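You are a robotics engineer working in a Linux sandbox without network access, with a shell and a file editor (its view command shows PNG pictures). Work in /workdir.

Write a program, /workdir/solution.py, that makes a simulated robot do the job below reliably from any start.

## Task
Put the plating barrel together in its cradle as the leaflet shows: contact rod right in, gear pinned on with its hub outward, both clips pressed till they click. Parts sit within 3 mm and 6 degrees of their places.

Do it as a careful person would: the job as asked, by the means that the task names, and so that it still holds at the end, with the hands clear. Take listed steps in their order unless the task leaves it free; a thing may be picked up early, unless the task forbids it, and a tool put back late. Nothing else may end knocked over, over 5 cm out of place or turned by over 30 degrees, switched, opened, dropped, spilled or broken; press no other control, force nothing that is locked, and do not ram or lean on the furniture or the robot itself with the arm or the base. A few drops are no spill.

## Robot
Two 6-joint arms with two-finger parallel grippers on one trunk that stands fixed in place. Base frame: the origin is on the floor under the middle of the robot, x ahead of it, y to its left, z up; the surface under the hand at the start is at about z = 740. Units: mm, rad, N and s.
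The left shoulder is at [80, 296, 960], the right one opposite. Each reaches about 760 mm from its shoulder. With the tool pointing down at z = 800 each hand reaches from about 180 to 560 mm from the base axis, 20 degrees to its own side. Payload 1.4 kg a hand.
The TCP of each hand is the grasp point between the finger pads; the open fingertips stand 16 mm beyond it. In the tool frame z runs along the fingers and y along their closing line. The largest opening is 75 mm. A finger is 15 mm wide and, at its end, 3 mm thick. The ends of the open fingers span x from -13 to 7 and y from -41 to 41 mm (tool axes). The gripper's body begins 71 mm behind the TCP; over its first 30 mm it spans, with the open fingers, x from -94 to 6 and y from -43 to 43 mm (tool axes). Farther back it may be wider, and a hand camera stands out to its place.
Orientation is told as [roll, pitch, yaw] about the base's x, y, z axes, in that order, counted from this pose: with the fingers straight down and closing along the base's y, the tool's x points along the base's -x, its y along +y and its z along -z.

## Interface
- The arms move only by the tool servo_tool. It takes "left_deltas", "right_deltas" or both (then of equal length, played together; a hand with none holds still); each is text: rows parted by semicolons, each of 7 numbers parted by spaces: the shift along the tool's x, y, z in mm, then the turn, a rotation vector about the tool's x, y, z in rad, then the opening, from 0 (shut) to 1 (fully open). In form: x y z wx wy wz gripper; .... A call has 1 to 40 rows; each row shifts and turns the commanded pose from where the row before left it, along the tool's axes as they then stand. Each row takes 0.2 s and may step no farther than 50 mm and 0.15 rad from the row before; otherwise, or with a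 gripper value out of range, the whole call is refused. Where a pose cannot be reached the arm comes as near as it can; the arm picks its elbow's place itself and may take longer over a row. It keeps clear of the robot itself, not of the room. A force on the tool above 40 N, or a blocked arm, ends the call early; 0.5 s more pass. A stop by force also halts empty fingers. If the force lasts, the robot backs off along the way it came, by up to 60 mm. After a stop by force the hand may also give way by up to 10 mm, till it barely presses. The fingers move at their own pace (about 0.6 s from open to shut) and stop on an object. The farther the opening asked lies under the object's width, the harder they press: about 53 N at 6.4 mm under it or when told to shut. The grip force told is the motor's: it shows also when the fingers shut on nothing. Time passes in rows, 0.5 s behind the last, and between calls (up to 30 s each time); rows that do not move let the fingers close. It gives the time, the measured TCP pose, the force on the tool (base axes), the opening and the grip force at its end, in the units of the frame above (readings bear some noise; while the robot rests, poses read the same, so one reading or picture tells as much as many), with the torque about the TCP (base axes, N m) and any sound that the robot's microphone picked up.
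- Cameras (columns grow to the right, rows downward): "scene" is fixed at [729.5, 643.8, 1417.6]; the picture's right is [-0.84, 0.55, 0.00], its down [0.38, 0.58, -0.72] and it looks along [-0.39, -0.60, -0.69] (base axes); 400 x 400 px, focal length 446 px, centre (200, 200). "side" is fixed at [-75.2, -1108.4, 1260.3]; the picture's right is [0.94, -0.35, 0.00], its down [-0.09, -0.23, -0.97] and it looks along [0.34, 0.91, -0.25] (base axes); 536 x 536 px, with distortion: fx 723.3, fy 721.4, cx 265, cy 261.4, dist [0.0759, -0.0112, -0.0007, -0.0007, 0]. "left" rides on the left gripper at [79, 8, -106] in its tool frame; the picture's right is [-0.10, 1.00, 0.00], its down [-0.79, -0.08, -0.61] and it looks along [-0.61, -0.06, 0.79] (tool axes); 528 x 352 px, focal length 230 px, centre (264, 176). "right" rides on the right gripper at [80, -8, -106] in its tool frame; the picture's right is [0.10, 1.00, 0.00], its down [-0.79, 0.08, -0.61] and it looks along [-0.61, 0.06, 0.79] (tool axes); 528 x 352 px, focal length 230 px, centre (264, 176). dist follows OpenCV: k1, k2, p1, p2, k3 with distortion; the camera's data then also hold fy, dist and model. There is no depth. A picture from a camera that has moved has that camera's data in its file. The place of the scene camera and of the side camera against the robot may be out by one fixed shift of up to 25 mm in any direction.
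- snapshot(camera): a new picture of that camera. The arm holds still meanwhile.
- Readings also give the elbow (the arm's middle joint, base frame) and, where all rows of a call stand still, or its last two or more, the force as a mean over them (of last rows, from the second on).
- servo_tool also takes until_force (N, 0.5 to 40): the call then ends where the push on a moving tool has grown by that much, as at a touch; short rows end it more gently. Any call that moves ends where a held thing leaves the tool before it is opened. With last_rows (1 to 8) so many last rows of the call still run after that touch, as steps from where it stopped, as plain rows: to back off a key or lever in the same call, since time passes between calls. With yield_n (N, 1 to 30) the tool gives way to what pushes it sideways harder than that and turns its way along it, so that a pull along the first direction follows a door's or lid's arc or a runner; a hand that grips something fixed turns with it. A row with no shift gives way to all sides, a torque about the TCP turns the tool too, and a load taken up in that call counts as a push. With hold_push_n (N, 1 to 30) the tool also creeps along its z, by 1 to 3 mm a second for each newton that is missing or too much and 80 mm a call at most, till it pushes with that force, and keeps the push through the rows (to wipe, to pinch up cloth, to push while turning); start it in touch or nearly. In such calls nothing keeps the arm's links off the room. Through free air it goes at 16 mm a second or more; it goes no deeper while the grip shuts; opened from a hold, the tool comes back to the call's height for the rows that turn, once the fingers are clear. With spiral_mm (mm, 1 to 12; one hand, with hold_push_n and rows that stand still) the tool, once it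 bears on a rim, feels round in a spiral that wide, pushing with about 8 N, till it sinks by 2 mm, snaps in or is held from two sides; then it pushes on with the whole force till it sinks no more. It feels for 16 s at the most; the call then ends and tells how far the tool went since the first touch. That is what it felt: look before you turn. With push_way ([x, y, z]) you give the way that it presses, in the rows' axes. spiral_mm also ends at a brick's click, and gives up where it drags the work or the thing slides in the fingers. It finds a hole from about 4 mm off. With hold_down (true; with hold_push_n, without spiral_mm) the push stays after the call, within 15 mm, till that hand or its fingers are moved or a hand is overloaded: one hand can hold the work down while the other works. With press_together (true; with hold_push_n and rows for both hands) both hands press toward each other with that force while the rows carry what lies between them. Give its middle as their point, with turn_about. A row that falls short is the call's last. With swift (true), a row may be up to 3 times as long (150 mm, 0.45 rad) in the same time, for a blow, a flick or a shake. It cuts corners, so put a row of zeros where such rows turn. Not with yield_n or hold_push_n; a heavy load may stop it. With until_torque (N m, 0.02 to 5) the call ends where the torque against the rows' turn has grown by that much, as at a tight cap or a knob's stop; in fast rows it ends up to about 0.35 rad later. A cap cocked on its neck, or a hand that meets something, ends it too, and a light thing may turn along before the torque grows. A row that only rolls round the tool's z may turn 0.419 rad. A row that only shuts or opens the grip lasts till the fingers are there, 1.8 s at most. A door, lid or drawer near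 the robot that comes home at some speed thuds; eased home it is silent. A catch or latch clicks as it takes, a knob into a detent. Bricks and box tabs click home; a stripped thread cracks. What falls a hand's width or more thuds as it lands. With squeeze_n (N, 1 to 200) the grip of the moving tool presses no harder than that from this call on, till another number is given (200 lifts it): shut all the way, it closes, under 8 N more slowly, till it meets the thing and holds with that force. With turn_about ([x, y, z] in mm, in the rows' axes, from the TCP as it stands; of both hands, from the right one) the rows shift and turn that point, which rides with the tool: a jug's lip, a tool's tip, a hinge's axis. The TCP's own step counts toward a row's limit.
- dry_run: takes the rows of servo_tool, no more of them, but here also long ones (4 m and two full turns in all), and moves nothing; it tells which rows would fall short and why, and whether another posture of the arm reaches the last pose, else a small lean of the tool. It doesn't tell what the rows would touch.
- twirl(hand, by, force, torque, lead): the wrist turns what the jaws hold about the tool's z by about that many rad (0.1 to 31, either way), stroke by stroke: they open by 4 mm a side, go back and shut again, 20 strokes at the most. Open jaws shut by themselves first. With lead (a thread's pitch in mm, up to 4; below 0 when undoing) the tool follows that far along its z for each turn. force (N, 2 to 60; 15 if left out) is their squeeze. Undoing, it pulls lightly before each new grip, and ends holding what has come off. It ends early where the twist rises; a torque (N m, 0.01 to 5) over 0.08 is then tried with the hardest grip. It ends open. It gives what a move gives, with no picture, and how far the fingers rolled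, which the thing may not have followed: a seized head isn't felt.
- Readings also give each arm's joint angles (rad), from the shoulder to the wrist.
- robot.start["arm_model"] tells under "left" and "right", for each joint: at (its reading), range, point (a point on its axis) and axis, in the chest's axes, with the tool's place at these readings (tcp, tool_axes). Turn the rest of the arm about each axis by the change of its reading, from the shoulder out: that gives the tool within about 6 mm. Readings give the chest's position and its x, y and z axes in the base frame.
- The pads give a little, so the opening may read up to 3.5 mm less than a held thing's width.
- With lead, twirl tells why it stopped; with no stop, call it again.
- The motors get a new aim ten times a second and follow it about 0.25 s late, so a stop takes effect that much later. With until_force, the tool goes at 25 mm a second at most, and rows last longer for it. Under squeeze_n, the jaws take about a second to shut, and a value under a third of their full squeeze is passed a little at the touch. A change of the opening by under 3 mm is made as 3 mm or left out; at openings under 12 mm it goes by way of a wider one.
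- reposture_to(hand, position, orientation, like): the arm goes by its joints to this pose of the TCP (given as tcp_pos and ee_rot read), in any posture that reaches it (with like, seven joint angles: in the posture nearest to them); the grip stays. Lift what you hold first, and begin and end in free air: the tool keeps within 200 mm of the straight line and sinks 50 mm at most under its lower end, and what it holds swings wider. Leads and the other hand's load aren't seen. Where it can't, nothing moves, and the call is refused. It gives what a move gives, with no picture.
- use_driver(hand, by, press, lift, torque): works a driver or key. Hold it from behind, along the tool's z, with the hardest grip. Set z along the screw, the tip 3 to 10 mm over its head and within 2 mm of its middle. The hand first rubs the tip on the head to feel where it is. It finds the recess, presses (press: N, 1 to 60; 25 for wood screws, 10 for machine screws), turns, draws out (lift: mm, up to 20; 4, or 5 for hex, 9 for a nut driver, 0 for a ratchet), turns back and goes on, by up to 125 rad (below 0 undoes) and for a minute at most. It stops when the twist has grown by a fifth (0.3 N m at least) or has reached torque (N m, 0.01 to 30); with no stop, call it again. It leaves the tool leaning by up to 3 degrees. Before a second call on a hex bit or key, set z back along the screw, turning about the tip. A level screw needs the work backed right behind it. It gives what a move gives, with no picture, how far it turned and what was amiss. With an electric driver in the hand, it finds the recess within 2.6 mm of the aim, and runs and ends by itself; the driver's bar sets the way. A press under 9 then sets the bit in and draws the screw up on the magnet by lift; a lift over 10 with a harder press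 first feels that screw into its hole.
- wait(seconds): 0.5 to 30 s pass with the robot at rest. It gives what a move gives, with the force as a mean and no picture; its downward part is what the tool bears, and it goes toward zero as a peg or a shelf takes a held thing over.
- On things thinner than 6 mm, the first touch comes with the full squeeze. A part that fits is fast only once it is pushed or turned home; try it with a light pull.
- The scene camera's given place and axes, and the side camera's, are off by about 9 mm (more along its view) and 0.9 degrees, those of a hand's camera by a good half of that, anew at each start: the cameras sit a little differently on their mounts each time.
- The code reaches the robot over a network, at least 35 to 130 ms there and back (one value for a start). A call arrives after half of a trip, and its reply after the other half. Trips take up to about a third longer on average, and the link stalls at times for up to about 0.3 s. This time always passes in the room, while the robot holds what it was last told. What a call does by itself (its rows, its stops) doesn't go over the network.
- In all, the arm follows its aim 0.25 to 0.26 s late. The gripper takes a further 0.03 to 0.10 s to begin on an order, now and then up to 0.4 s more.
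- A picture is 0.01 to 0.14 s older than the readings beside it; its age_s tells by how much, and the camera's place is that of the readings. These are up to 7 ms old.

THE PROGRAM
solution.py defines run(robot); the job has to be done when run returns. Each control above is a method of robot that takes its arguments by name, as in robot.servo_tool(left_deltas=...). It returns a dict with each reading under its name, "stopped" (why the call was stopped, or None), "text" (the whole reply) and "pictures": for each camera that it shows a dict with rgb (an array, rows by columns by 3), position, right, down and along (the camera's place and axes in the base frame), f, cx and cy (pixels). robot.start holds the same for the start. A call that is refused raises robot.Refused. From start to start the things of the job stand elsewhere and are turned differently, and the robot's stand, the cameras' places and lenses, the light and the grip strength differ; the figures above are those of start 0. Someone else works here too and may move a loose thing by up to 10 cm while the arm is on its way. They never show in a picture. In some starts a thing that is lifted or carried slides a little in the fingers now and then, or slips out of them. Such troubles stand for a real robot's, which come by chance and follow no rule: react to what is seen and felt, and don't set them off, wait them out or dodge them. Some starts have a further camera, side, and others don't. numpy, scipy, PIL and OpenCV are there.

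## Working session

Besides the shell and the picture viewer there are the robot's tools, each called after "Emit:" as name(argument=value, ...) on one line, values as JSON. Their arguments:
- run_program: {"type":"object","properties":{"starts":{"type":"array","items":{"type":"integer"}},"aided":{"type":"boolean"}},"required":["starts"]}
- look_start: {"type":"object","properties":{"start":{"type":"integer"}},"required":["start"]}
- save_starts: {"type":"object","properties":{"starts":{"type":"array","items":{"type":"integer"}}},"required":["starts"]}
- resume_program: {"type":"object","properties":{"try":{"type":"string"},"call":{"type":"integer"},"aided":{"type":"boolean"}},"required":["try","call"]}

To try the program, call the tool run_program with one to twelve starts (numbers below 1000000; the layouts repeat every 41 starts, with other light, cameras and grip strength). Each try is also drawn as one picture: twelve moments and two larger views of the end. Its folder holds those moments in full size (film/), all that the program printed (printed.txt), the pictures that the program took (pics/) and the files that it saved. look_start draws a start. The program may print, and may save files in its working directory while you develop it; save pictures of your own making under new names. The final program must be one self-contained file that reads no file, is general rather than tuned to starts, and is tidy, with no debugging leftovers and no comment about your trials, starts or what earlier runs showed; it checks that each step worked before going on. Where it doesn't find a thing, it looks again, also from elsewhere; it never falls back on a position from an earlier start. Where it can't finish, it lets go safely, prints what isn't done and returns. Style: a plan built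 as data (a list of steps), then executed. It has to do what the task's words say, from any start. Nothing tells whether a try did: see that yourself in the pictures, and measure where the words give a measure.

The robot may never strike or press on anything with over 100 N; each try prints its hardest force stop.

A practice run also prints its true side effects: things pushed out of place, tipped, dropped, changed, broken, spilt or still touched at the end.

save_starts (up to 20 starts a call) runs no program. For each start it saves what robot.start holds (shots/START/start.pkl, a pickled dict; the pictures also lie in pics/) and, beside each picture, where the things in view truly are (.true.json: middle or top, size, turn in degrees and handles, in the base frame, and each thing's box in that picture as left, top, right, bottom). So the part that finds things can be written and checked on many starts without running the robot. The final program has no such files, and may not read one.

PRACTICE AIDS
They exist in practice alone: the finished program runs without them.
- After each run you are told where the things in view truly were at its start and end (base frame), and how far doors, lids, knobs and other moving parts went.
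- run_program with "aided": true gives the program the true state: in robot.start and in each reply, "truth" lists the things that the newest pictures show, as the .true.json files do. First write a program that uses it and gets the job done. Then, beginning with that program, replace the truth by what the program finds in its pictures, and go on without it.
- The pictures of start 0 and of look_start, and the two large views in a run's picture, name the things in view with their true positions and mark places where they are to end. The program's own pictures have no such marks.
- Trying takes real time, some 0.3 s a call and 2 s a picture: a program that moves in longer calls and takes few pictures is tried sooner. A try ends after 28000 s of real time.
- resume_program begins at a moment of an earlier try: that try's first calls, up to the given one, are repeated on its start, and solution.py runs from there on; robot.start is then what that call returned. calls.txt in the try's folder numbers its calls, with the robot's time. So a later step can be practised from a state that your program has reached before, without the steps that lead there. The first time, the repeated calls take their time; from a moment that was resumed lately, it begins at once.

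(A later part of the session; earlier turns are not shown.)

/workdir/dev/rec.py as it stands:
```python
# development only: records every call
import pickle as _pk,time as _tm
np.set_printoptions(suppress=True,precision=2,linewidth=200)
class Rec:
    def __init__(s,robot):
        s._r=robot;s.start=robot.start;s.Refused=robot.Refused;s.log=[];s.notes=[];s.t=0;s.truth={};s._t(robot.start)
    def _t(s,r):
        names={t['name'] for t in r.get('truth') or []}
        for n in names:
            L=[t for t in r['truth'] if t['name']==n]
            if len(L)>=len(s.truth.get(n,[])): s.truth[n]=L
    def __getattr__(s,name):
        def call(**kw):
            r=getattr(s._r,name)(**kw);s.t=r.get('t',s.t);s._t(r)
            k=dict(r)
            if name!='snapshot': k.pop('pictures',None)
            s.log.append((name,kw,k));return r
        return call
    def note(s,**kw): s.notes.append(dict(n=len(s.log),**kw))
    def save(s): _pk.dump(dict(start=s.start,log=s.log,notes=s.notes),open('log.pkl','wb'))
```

```bash
cd /workdir && ls && wc -l src/*.py && cat dev/mk.sh && cat dev/x4.py && free -m
```

```text
__pycache__
d5
d6
dev
pics
runs
shots
solution.py
src
start0
tab.py
v
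   174 src/a_geometry.py
   244 src/b_vision.py
   113 src/c_arms.py
   139 src/d_shapes.py
   150 src/d_things.py
   168 src/e_motion.py
   143 src/f_sight.py
   294 src/g_look.py
   112 src/h_plan.py
   129 src/i_handle.py
   319 src/j_assemble.py
  1985 total
#!/bin/bash
# usage: mk.sh extra.py  -> dev build of solution.py
cd /workdir; cat src/*.py dev/rec.py "$@" > solution.py; python -m py_compile solution.py
# development only: traces
_run=run;_T0=_tm.process_time();_KN={BAFFLE:'baffle plate',ROD:'contact rod',GEAR:'drive gear',PIN:'lock pin',DOOR:'barrel door',CLIP:'door clip'}
_F=[];_Fi=Fit.__init__
def _fi(s,shape,pictures,covers,*a):
    _Fi(s,shape,pictures,covers,*a);s.shape,s.covers,s.picture=shape,covers,pictures;_F.append(s);_F[:]=[f for f in _F[-60:] if f.picture is pictures]
    if shape is not DRUM and len(getattr(pictures,'fits',range(99)))<20: pictures.fits.append(s)
Fit.__init__=_fi
def _log(s,*a):
    with open('trace.txt','a') as f: print('%3d %4.0fs'%(len(s.robot.log),s.robot.t),*a,file=f)
def _over(s,sight,tag,pick):
    L=[f for f in _F if f.picture is sight.picture and pick(f)]
    if L:
        f=L[-1];s.robot.note(tag=tag,pic=sight.n,px=sight.picture.outline(f.shape,f.pose,f.covers)[1].astype(np.float32),q=f.quality,view=f.pose);return f
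def _v(x,n=1): return '['+' '.join('%.*f'%(n,a) for a in x)+']'
def _d(A,B): x=untwist(inv(A)@B);return _v(x[:3])+_v(x[3:]/DEG)
_As=Assembler
class Assembler(_As):
    def snap(s,arm):
        g=super().snap(arm);g.n=len(s.robot.log)-1;s.last=g;g.fits=g.picture.fits=[];getattr(s,'watched',[]).append(g);del getattr(s,'watched',[])[:-2]
        s.robot.note(tag='snap',pic=g.n,hand=arm.hand,posture=g.posture,width=g.width,errors=arm.errors,mount=arm.mount,cast=arm.cast,drum=s.drum,held=arm.held if arm.thing else None,
            things=[(KINDS.index(t.kind),t.pose,t.trust,t.state) for t in s.things],fixtures={k:v[1] for k,v in s.fixtures.items()});return g
    def err(s,t):
        T=s.robot.truth
        if t.pose is None or _KN[t.kind] not in T or 'barrel drum' not in T: return ''
        if not hasattr(s,'off'): s.off=s.drum[:3,3]-(np.array(T['barrel drum'][0]['centre'])+[0,13,-6])
        return min((t.middle-s.off-np.r_[x['centre'],750][:3] for x in T[_KN[t.kind]]),key=np.linalg.norm).round(1)
    def find_leaflet(s): super().find_leaflet();s.qs=_v([g.drum.quality if g.drum else 0 for g in s.sights[2:]],2)
    def survey(s):
        super().survey();_log(s,'survey cpu %.0f'%(_tm.process_time()-_T0),'drum',_v(s.drum[:3,3]),'leaflet',s.fixtures['leaflet'][0] is LEAFLET,_v((inv(s.drum)@s.fixtures['leaflet'][1])[:2,3],0),'q',s.qs,'cast',[_v(a.cast,2) for a in s.arms.values()])
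        for t in s.things: _log(s,'  ',t.kind.name,'%.2f'%t.trust,'' if t.pose is None else _v(put(inv(s.drum),t.middle),0),s.err(t))
    def locate(s,kind):
        t=super().locate(kind);_log(s,'locate',kind.name,'%.2f'%t.trust,_v(put(inv(s.drum),t.middle),0),s.err(t));_over(s,t.sight,'locate',lambda f:np.allclose(t.sight.camera@f.pose,t.pose));return t
    def choose(s,t,step):
        c,d=super().choose(t,step);k=t.kind;T=t.pose@k.grips[c.grip]
        _log(s,'choose',c.arm.hand,'direct' if d else 'detour','merit %.1f width %.0f lean %.0f spot'%(c.merit,k.widths[c.grip],np.degrees(np.arcsin(-T[2,0]))),'cpu %.0f'%(_tm.process_time()-_T0));s.cur=t;s.was=t.pose;return c,d
    def lower(s,arm,tool,point):
        if not arm.thing:
            f=_over(s,s.last,'pregrasp',lambda f:np.allclose(s.last.camera@f.pose,s.cur.pose));_log(s,' pregrasp q %.2f'%(f.quality if f else 0),_d(s.was,s.cur.pose),s.err(s.cur))
        h=super().lower(arm,tool,point);_log(s,' lower %.1f'%h,'miss',_v(s.miss(arm,tool,point)),'F',_v(arm.force,0));return h
    def grip(s,arm,o,**k): super().grip(arm,o,**k);_log(s,' grip %.0f -> %.1f'%(o,arm.width))
    def see_held(s,g):
        a=g.arm;H=a.held;super().see_held(g);f=_over(s,g,'held',lambda f:np.allclose(a.mount@f.pose,a.held));k=a.thing.kind;m=f.quality if f else 0
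        _log(s,' held %.2f'%m,'tip',_v(put(a.held,k.tip)-put(H,k.tip)),'turn',_v(untwist(a.held@inv(H))[3:]/DEG),'w %.1f'%a.width);return m
    def see_drum(s,g,step):
        D=super().see_drum(g,step);L=[f for f in _F if f.picture is g.picture and f.shape is DRUM];f=max(L,key=lambda f:f.quality*min(1,f.amount/100)**.5);_over(s,g,'drum',lambda x:x is f)
        e=_over(s,g,'door',lambda f:f.shape is RIBS and np.allclose(g.camera@f.pose,D@PLAN[4].seat)) if step.clicks else None;p=put(step.seat,step.kind.tip)-step.entry*step.way
        _log(s,' drum %.2f/%.0f'%(f.quality,f.amount),'door %.2f'%e.quality if e else '','mouth',_v(put(D,p)-put(s.drum,p)),_v(untwist(inv(s.drum)@D)[3:]/DEG));s.D=D;return D
    def move(s,c,depth,tries=0,*a):
        n=len(s.robot.log);super().move(c,depth,tries,*a);m=s.miss(c.arm,c.tool(depth),c.point)
        t='%.0f:%.1f%s%s'%(depth,c.reached,_v(np.delete(-m,np.abs(c.way).argmax())),'F%.0f'%c.push)+('*' if s.robot.log[-1][2].get('heard') else '')
        if hasattr(s,'rows'): s.rows.append(t)
        else: _log(s,'  move',t,'x%d'%(len(s.robot.log)-n),'aside',_v(np.zeros(3)+c.aside),'trim',_v(c.arm.trim[:3]))
    def _rows(s,name,f,*a):
        old=s.__dict__.get('rows');s.rows=[];r=None
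        try: r=f(*a);return r
        finally:
            rows=s.rows;del s.rows
            if old is not None: s.rows=old
            _log(s,' '+name,r,' '.join(rows if len(rows)<14 else rows[:8]+['..']+rows[-4:]))
    def advance(s,*a): return s._rows('advance',super().advance,*a)
    def push_home(s,*a): return s._rows('push',super().push_home,*a)
    def in_line(s,c):
        r=super().in_line(c);_log(s,' in line',r,_v(put(inv(s.D)@c.arm.tool()@c.arm.held,c.step.kind.heel[0])));return r
    def put_away(s,a): _log(s,'put away');super().put_away(a)
    def inspect(s,step,t):
        d=super().inspect(step,t);g=s.last;back=inv(g.camera)@s.D;L=[f for f in _F if f.picture is g.picture and f.shape is step.kind.shape]
        if L:
            f=max(L,key=lambda f:f.quality*min(1,.4+g.paint(step.kind,f.pose,f.covers)[0]));_over(s,g,'inspect',lambda x:x is f);P=inv(back)@f.pose
            tr=[(np.round(np.array(x['centre'])+getattr(s,'off',0)-s.drum[:3,3],1).tolist(),x['yaw'],x.get('tilt')) for x in s.robot.truth.get(_KN[step.kind],[]) if len(x['centre'])==3]
            _log(s,'inspect',d is not None,'q %.2f'%f.quality,_v(P[:3,3]-step.seat[:3,3]),_v(untwist(P@inv(step.seat))[3:]/DEG),tr)
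        return d
    def watch(s,a,step,drum):
        H=a.held;s.watched=[];super().watch(a,step,drum);k=step.kind;q=[]
        for g in s.watched:
            L=[f for f in g.fits if f.shape is k.shape];f=max(L,key=lambda f:f.quality*min(1,f.amount/100)**.5);q.append('%.2f/%.0f'%(f.quality,f.amount)+_v(unit(g.camera[:3,3]-put(a.tool()@H,k.tip))))
            s.robot.note(tag='watch',pic=g.n,px=g.picture.outline(f.shape,f.pose,f.covers)[1].astype(np.float32),q=f.quality,view=f.pose)
        _log(s,' watch',*q,'tip',_v(put(a.tool()@a.held,k.tip)-put(a.tool()@H,k.tip)),'turn',_v(untwist(a.tool()@a.held@inv(a.tool()@H))[3:]/DEG))
    def press(s,*a): _log(s,'press');super().press(*a)
    def recover(s):
        if 'where it was' in repr(__import__('sys').exc_info()[1]): _log(s,[('%.2f/%.0f'%(f.quality,f.amount),_d(s.was,s.last.camera@f.pose)) for f in s.last.fits[:5]])
        _log(s,'TROUBLE',repr(__import__('sys').exc_info()[1]));super().recover()
    def carry_out(s,step):
        k=PLAN.index(step)
        if k>=STOP: raise Trouble('stop')
        if step in s.done: return
        _log(s,'STEP',k,step.name)
        with open('state%d.pkl'%k,'wb') as f: _P(f).dump(({a:b for a,b in s.__dict__.items() if a not in('robot','last','watched','rows')},s.robot.truth))
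        super().carry_out(step)
_ID=[*KINDS,*PLAN,DRUM,JIG,LEAFLET,BAFFLE.holder,ROD.holder]
class _P(_pk.Pickler):
    def persistent_id(s,o):
        if isinstance(o,Sight): return 'none'
        if type(o) is Arm: return ('arm',o.hand,{k:v for k,v in o.__dict__.items()})
        if type(o) is Thing: return ('thing',id(o),dict(o.__dict__))
        for i,x in enumerate(_ID):
            if o is x: return i
        if type(o) is Shape: return ('shape',dict(o.__dict__))
class _U(_pk.Unpickler):
    seen={}
    def persistent_load(s,p):
        if p=='none': return None
        if isinstance(p,int): return _ID[p]
        if p[0]=='shape': o=Shape(1);o.__dict__.update(p[1]);return o
        if p[:2] not in s.seen:
            o=s.seen[p[:2]]=Arm(p[1],s.start) if p[0]=='arm' else Thing(None);o.__dict__.update(p[2])
        return s.seen[p[:2]]
def _resume(s):
    u=_U(open(RESUME,'rb'));u.start=s.robot._first;d,s.robot.truth=u.load();s.__dict__.update(d);s.sights=[]
    for a in s.arms.values(): a.read(s.robot.start)
STOP=99;RESUME=None
def run(robot):
    R=Rec(robot)
    if RESUME:
        R._first=_pk.load(open(RESUME.rsplit('/',1)[0]+'/log.pkl','rb'))['start'];R.start={**R._first,**{k:v for k,v in robot.start.items() if k!='pictures'}};Assembler.survey=_resume
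    try: _run(R)
    finally: R.save();print('t %.0f cpu %.0f MB %d'%(R.t,_tm.process_time()-_T0,__import__('resource').getrusage(0).ru_maxrss//1024))
               total        used        free      shared  buff/cache   available
Mem:            3984         323        3328          13         554        3661
Swap:              0           0           0
```

```bash
cd /workdir && cat src/a_geometry.py src/b_vision.py
```

```text
import itertools
from dataclasses import dataclass

import cv2
import numpy as np
from scipy.optimize import least_squares
from scipy.spatial import ConvexHull
from scipy.spatial.transform import Rotation

HANDS = ("left", "right")
DEG = np.pi / 180
EX, EY, EZ = np.eye(3)


# ---------------------------------------------------------------- geometry

def unit(v):
    v = np.asarray(v, float)
    return v / (np.linalg.norm(v, axis=-1, keepdims=True) + 1e-12)


def shift(x, y=None, z=None):
    p = np.asarray(x, float) if y is None else np.stack(np.broadcast_arrays(x, y, z), -1)
    M = np.tile(np.eye(4), p.shape[:-1] + (1, 1))
    M[..., :3, 3] = p
    return M


def spin(axis, angle):
    """The turn about axis 0, 1 or 2; like most helpers here it also takes whole arrays."""
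    M = np.tile(np.eye(4), np.shape(angle) + (1, 1))
    i, j = (axis + 1) % 3, (axis + 2) % 3
    M[..., i, i] = M[..., j, j] = np.cos(angle)
    M[..., j, i] = np.sin(angle)
    M[..., i, j] = -M[..., j, i]
    return M


def frame(axes, origin):
    M = shift(origin)
    M[..., :3, :3] = Rotation.from_matrix(axes).as_matrix()
    return M


def twist(x):
    x = np.asarray(x, float)
    M = shift(x[..., :3])
    M[..., :3, :3] = Rotation.from_rotvec(x[..., 3:]).as_matrix()
    return M


def untwist(M):
    return np.concatenate([M[..., :3, 3], Rotation.from_matrix(M[..., :3, :3]).as_rotvec()], -1)


def inv(M):
    out = np.zeros_like(M)
    out[..., :3, :3] = np.swapaxes(M[..., :3, :3], -1, -2)
    out[..., :3, 3:] = -out[..., :3, :3] @ M[..., :3, 3:]
    out[..., 3, 3] = 1
    return out


def put(M, points):
    return np.asarray(points, float) @ np.swapaxes(M[..., :3, :3], -1, -2) + (
        M[..., None, :3, 3] if M.ndim > 2 else M[:3, 3])


def gap(A, B):
    """Distance and angle between two poses."""
    chord = np.linalg.norm(A[..., :3, :3] - B[..., :3, :3], axis=(-1, -2))
    return np.linalg.norm(A[..., :3, 3] - B[..., :3, 3], axis=-1), 2 * np.arcsin(np.minimum(1, chord / np.sqrt(8)))


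def between(A, B, steps):
    return A @ twist(np.outer(np.arange(1, steps + 1) / steps, untwist(inv(A) @ B)))


def combos(*values):
    return [np.ravel(g) for g in np.meshgrid(*values, indexing="ij")]


def circle(centre, axis, radius, n):
    axis = unit(axis)
    u = unit(np.cross(axis, EZ if abs(axis[2]) < 0.9 else EX))
    t = np.arange(n) * 2 * np.pi / n
    return centre + radius * (np.outer(np.cos(t), u) + np.outer(np.sin(t), np.cross(axis, u)))


def corners(x, y, z):
    return np.array(list(itertools.product(x, y, z)), float)


def faces(points):
    planes = ConvexHull(points).equations
    return planes[np.unique(np.round(planes, 3), axis=0, return_index=True)[1]]


def bound(points):
    """The middle and the radius of a ball around the points."""
    middle = (points.min(0) + points.max(0)) / 2
    return np.r_[middle, np.linalg.norm(points - middle, axis=1).max()]


def sure(*deviations):
    return np.diag(1 / np.array(deviations, float) ** 2)


def turned(information, M):
    """What is known of a pose in an outer frame, told in the frame M."""
    R = np.kron(np.eye(2), M[:3, :3])
    R[:3, 3:] = np.cross(M[:3, 3], M[:3, :3].T).T
    return R.T @ information @ R


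def about(point, M):
    """The move M, carried out about a point."""
    return shift(point) @ M @ shift(-np.asarray(point, float))


def spread_out(points, n):
    """n of the points, far from each other."""
    chosen, far = [], np.linalg.norm(points - points.mean(0), axis=1)
    for _ in range(n):
        chosen.append(points[far.argmax()])
        near = np.linalg.norm(points - chosen[-1], axis=1)
        far = near if len(chosen) == 1 else np.minimum(far, near)
    return np.array(chosen)


HERE = np.eye(4)
DOWN = spin(1, np.pi)


# ---------------------------------------------------------------- arm kinematics
# A posture: the shoulder's yaw, three pitches (shoulder, elbow, wrist), the wrist's side swing and its roll.

LOW = np.array([-2.55, -1.536, -1.536, -3.107, -1.536, -2.06])
HIGH = np.array([2.55, 2.059, 1.483, -0.035, 1.536, 2.06])
LINKS = shift([(0, 0, 0), (20, 0, 0), (0, 0, 264), (245, 0, 60), (0, 0, -74), (0, 0, 0)])
AXES = (2, 1, 1, 1, 0, 2)
FLANGE = DOWN @ shift(44, 0, 166.3)


def chain(base, posture):
    """The frames of the six joints and of the tool."""
    frames = [base]
    for k in range(6):
        frames.append(frames[-1] @ LINKS[k] @ spin(AXES[k], posture[..., k]))
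    return frames[1:] + [frames[-1] @ FLANGE]


def solve(base, tool):
    """The posture for a tool pose, and by how many radians it stays inside the joints' ranges."""
    wrist = inv(base) @ tool @ inv(FLANGE)
    x, y, z = np.moveaxis(wrist[..., :3, 3], -1, 0)
    yaw = np.arctan2(y, x)
    R = spin(2, -yaw) @ wrist
    pitch = np.arctan2(R[..., 0, 2], R[..., 2, 2])
    swing = -np.arcsin(np.clip(R[..., 1, 2], -1, 1))
    roll = np.arctan2(R[..., 1, 0], R[..., 1, 1])
    out, up = np.hypot(x, y) - 20 + 74 * np.sin(pitch), z + 74 * np.cos(pitch)
    upper, fore = 264, np.hypot(245, 60)
    cosine = (out ** 2 + up ** 2 - upper ** 2 - fore ** 2) / (2 * upper * fore)
    bend = np.arccos(np.clip(cosine, -1, 1))
    shoulder = np.arctan2(out, up) - np.arctan2(fore * np.sin(bend), upper + fore * np.cos(bend))
    elbow = bend - np.arctan2(245, 60)
    posture = np.stack([yaw, shoulder, elbow, pitch - shoulder - elbow, swing, roll], -1)
    room = np.minimum(posture - LOW, HIGH - posture).min(-1)
    return posture, np.minimum(room, 0.6 * (bend - 0.22))


def read_pose(reply, hand):
    return frame(Rotation.from_euler("xyz", reply[hand + "_ee_rot"]).as_matrix(), reply[hand + "_tcp_pos"]) @ DOWN
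# ---------------------------------------------------------------- shapes, and fitting them to pictures

class Shape:
    """A thing as convex solids, with points along the edges that a camera can see."""

    def __init__(self, step):
        self.step = step
        self.points, self.tangents, self.weights = np.zeros((0, 3)), np.zeros((0, 3)), np.zeros(0)
        self.hulls, self.solids, self.rounds, self.bounds = [], [], [], np.zeros((0, 4))

    def add(self, points, tangents, weight):
        self.points = np.vstack([self.points, points])
        self.tangents = np.vstack([self.tangents, unit(tangents)])
        self.weights = np.r_[self.weights, np.full(len(points), weight)]

    def path(self, points, weight=1.0, shut=False):
        points = np.array(points, float)
        for a, b in zip(points, np.roll(points, -1, 0) if shut else points[1:]):
            length = np.linalg.norm(b - a)
            n = max(1, round((length - 2) / self.step))
            along = 0.5 + ((np.arange(n) + 0.5) / n - 0.5) * max(0, 1 - 2 / length)
            self.add(a + np.outer(along, b - a), np.tile(b - a, (n, 1)), weight)

    def ring(self, centre, axis, radius, weight=1.0):
        points = circle(np.array(centre, float), axis, radius, max(8, round(6.3 * radius / self.step)))
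        self.add(points, np.cross(axis, points - centre), weight)

    def solid(self, points):
        points = np.array(points, float)
        self.hulls.append(points)
        self.solids.append(faces(points))
        self.bounds = np.vstack([self.bounds, bound(points)])

    def prism(self, near, far, weight=1.0):
        self.solid(np.vstack([near, far]))
        if weight:
            self.path(near, weight, True)
            self.path(far, weight, True)
            for edge in zip(near, far):
                self.path(edge, weight)

    def box(self, x, y, z, weight=1.0):
        base = [(x[0], y[0]), (x[1], y[0]), (x[1], y[1]), (x[0], y[1])]
        self.prism([(*p, z[0]) for p in base], [(*p, z[1]) for p in base], weight)

    def soft_box(self, x, y, z, radius, weight=1.0):
        """A box with rounded edges, of which only the outline is trusted."""
        inner = corners(*[(low + radius, high - radius) for low, high in (x, y, z)])
        self.solid((inner[:, None] + radius * unit(corners(*[(-1, 0, 1)] * 3))).reshape(-1, 3))
        self.rounds += [(a, b, (radius, radius), weight * 25 / np.linalg.norm(a - b))
                        for a, b in itertools.combinations(inner, 2) if (a != b).sum() == 1]

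    def round(self, a, b, radii, rims=(1, 1), weight=1.0):
        a, b = np.array(a, float), np.array(b, float)
        self.solid(np.vstack([circle(a, b - a, radii[0], 16), circle(b, b - a, radii[1], 16)]))
        for centre, radius, rim in zip((a, b), radii, rims):
            if rim:
                self.ring(centre, b - a, radius, rim)
        if weight:
            self.rounds.append((a, b, radii, weight))

    def edges(self, eye):
        """The sharp edges, and the outlines of the round solids as seen from there."""
        points, tangents, weights = [self.points], [self.tangents], [self.weights]
        for a, b, (ra, rb), weight in self.rounds:
            axis = unit(b - a)
            toward = eye - a - axis * ((eye - a) @ axis)
            lean = min(0.99, (ra + rb) / 2 / (np.linalg.norm(toward) + 1e-9))
            n = max(2, round(np.linalg.norm(b - a) / self.step))
            for sign in (1, -1):
                out = lean * unit(toward) + sign * np.sqrt(1 - lean ** 2) * np.cross(axis, unit(toward))
                side = b + rb * out - a - ra * out
                points.append(a + ra * out + np.outer((np.arange(n) + 0.5) / n, side))
                tangents.append(np.tile(unit(side), (n, 1)))
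                weights.append(np.full(n, weight))
        return np.vstack(points), np.vstack(tangents), np.concatenate(weights)

    def hides(self, eye, points, grow=-0.15):
        hidden = np.zeros(len(points), bool)
        if not (len(points) and self.solids):
            return hidden
        target = bound(points)
        line, middles = target[:3] - eye, self.bounds[:, :3] - eye
        along = np.clip(middles @ line / (line @ line), 0, 1)
        near = np.linalg.norm(middles - np.outer(along, line), axis=1) < self.bounds[:, 3] + target[3] + 2 * abs(grow)
        for planes in itertools.compress(self.solids, near):
            slope = (points - eye) @ planes[:, :3].T
            at = (grow - planes[:, :3] @ eye - planes[:, 3]) / np.where(np.abs(slope) < 1e-9, 1e-9, slope)
            hidden |= np.where(slope < 0, at, 0).max(1) < np.where(slope >= 0, at, 1).min(1).clip(max=1)
        return hidden


class Lens:
    """What a hand camera would see. A view takes a shape into the camera's frame."""

    def __init__(self, data):
        self.focal = data["f"]
        self.centre = np.array([data["cx"], data["cy"]]) - 0.5
        self.size = np.array(data["rgb"].shape[1::-1])

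    def project(self, points):
        return points[..., :2] / np.maximum(points[..., 2:], 1) * self.focal + self.centre

    def rays(self, pixels):
        return np.c_[(pixels - self.centre) / self.focal, np.ones(len(pixels))]

    def open_to(self, points, covers):
        """Which points lie in the picture, clear of the covers: (shape, view, growth) each."""
        pixels = self.project(points)
        seen = (points[:, 2] > 15) & (pixels > 2).all(1) & (pixels < self.size - 3).all(1)
        for shape, view, grow in covers:
            back = inv(view)
            seen[seen] = ~shape.hides(back[:3, 3], put(back, points[seen]), grow)
        return seen

    def outline(self, shape, view, covers=()):
        """The edge points in sight, with their pixels, their normals in the picture and their weights."""
        points, tangents, weights = shape.edges(inv(view)[:3, 3])
        seen = self.open_to(put(view, points), [(shape, view, -0.15), *covers])
        points, pixels = points[seen], self.project(put(view, points[seen]))
        run = self.project(put(view, points + tangents[seen])) - pixels
        spacing = np.minimum(1, np.linalg.norm(run, axis=1) * shape.step / 3)
        return points, pixels, unit(run[:, ::-1] * [-1, 1]), weights[seen] * spacing

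    def slopes(self, view, points, normals):
        """How far edge points move along their normals as the shape shifts and turns in its own frame."""
        at = put(view, points)
        push = (self.focal / at[:, 2:] * np.c_[normals, -(normals * at[:, :2]).sum(1) / at[:, 2]]) @ view[:3, :3]
        return np.c_[push, np.cross(points, push)]


TINTS = {"red": lambda warm, sun: (warm > 0.3) & (warm > 1.6 * sun + 0.45),
         "yellow": lambda warm, sun: (sun > 0.3) & (sun > 1.3 * warm + 0.15),
         "green": lambda warm, sun: (warm < -0.18) & (sun > -0.07),
         "blue": lambda warm, sun: (warm < -0.1) & (sun < -0.1) & (warm + sun < -0.33),
         "grey": lambda warm, sun: (warm < 0.08) & (sun < 0.02),
         "cream": lambda warm, sun: (np.abs(warm) < 0.075) & (np.abs(sun - 0.02) < 0.09) & (sun > warm - 0.065)}


class Picture(Lens):
    GAMMA = 2.4

    def __init__(self, data):
        super().__init__(data)
        self.rgb = data["rgb"].astype(np.float32)
        self.linear = cv2.GaussianBlur((self.rgb / 255 + 0.05) ** self.GAMMA, (0, 0), 0.6)
        red, green, blue = np.log(cv2.GaussianBlur(self.rgb, (0, 0), 0.7) + 8).transpose(2, 0, 1)
        self.chroma = np.dstack([red - green, green - blue])
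        self.maps = {}

    def tinted(self, tint, cast):
        """Where the picture has this tint; cast is the chroma that this camera gives the drum's cream."""
        if tint not in self.maps:
            warm, sun = (self.chroma - cast).transpose(2, 0, 1)
            self.maps[tint] = TINTS[tint](warm, sun)
        return self.maps[tint]

    def at(self, image, pixels):
        column, row = np.moveaxis(np.clip(np.round(pixels).astype(int), 0, self.size - 1), -1, 0)
        return image[row, column]

    def edge_maps(self, spread):
        """For eight directions: how much of such an edge lies near each pixel."""
        if spread not in self.maps:
            smooth = cv2.GaussianBlur(self.rgb, (0, 0), 0.85)
            gain = 0.25 / np.sqrt(20 + smooth.mean(2, keepdims=True))
            gx, gy = cv2.Sobel(smooth, -1, 1, 0) * gain, cv2.Sobel(smooth, -1, 0, 1) * gain
            xx, xy, yy = (gx * gx).sum(2), (gx * gy).sum(2), (gy * gy).sum(2)
            disc = cv2.getStructuringElement(cv2.MORPH_ELLIPSE, (2 * int(spread) + 1,) * 2)
            maps = []
            for angle in np.arange(8) * np.pi / 8:
                c, s = float(np.cos(angle)), float(np.sin(angle))
                power = c * c * xx + 2 * c * s * xy + s * s * yy
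                edge = (power / (xx + yy + 1e-6)) ** 6 * power / (power + 3)
                maps.append(cv2.GaussianBlur(cv2.dilate(edge, disc), (0, 0), 0.6 * spread))
            self.maps[spread] = (255 * np.array(maps)).round().astype(np.uint8)
        return self.maps[spread]

    def agreement(self, pixels, normals, weights, spread):
        """How well each of many placings of an outline lies on the picture's edges."""
        direction = np.round(np.arctan2(normals[:, 1], normals[:, 0]) * 8 / np.pi).astype(int) % 8
        at = np.round(pixels).astype(int)
        inside = ((at >= 0) & (at < self.size)).all(-1)
        found = self.edge_maps(spread)[direction, at[..., 1] * inside, at[..., 0] * inside]
        return np.where(inside, found, 25).astype(np.float32) @ weights / (255 * weights.sum())

    def crossings(self, pixels, normals, reach):
        """The steps in colour along each normal: where they lie and how clear they are."""
        along = np.arange(-reach - 1, reach + 1.01, 0.5)
        lines = pixels[:, None] + along[:, None] * normals[:, None]
        beside = (normals[:, ::-1] * [1, -1])[:, None]
        light = sum(cv2.remap(self.linear, (lines + k * beside).astype(np.float32), None, cv2.INTER_LINEAR,
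                              borderMode=cv2.BORDER_REPLICATE) for k in (-1, 0, 1)) / 3
        step = np.linalg.norm(light[:, 2:] - light[:, :-2], axis=2)
        a, b, c = step[:, :-2], step[:, 1:-1], step[:, 2:]
        peak = (b > a) & (b >= c)
        shown = 255 * light ** (1 / self.GAMMA)
        height = peak * 0.6 * np.linalg.norm(shown[:, 4:] - shown[:, :-4], axis=2) / np.sqrt(8 + shown[:, 2:-2].mean(2))
        clear = height ** 2 / (height ** 2 + 1) * np.minimum(1, height / (0.5 * height.max(1, keepdims=True) + 1e-9))
        return along[2:-2] + 0.25 * peak * (a - c) / np.minimum(a - 2 * b + c, -1e-9), clear

    def search(self, shape, view, moves, covers=(), spread=1.5, keep=3):
        """The views that suit best among those made by these moves in the camera's frame."""
        points, _, normals, weights = self.outline(shape, view, covers)
        if len(points) < 6:
            return []
        few = slice(None, None, 1 + len(points) // 160)
        points = put(view, points[few]).astype(np.float32)
        marks = np.concatenate([self.agreement(self.project(put(some, points)), normals[few], weights[few], spread)
                                for some in np.array_split(moves, 1 + len(moves) // 2000)])
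        middles = self.project(put(moves, points.mean(0)[None])[:, 0])
        found = []
        for _ in range(keep):
            best = marks.argmax()
            found.append(moves[best] @ view)
            marks[np.abs(middles - middles[best]).max(1) < 2 * spread] = -1
        return found


class Fit:
    """A shape's view, fitted to the edges in a picture (or in a list of pictures that share it)."""

    def __init__(self, shape, pictures, covers, guess, expected, prior, blurs):
        self.pose, self.information, self.quality, self.amount = guess, np.zeros((6, 6)), 0.0, 0.0
        pictures = pictures if isinstance(pictures, list) else [pictures]
        for blur in blurs:
            points, pixels, normals, weights = pictures[0].outline(shape, self.pose, covers)
            if len(points) < 6:
                self.quality = 0.0
                return
            found = [picture.crossings(pixels, normals, max(2.5, np.ceil(2 * blur))) for picture in pictures]
            places, clear = map(np.concatenate, zip(*found))
            slopes = np.tile(pictures[0].slopes(self.pose, points, normals), (len(pictures), 1))
            weights = np.tile(weights, len(pictures))
            off, move, rows = untwist(inv(expected) @ self.pose), np.zeros(6), np.arange(len(weights))
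            for _ in range(3):
                match = clear / (1 + ((places - (slopes @ move)[:, None]) / blur) ** 2) ** 2
                best = match.argmax(1)
                trust = weights * match[rows, best] / (0.25 + blur ** 2 / 2)
                self.information = slopes.T @ (slopes * trust[:, None])
                move = np.linalg.solve(self.information + prior, slopes.T @ (trust * places[rows, best]) - prior @ off)
            self.pose = self.pose @ twist(move)
            self.amount = weights.sum()
            self.quality = weights @ match[rows, best] / self.amount
```

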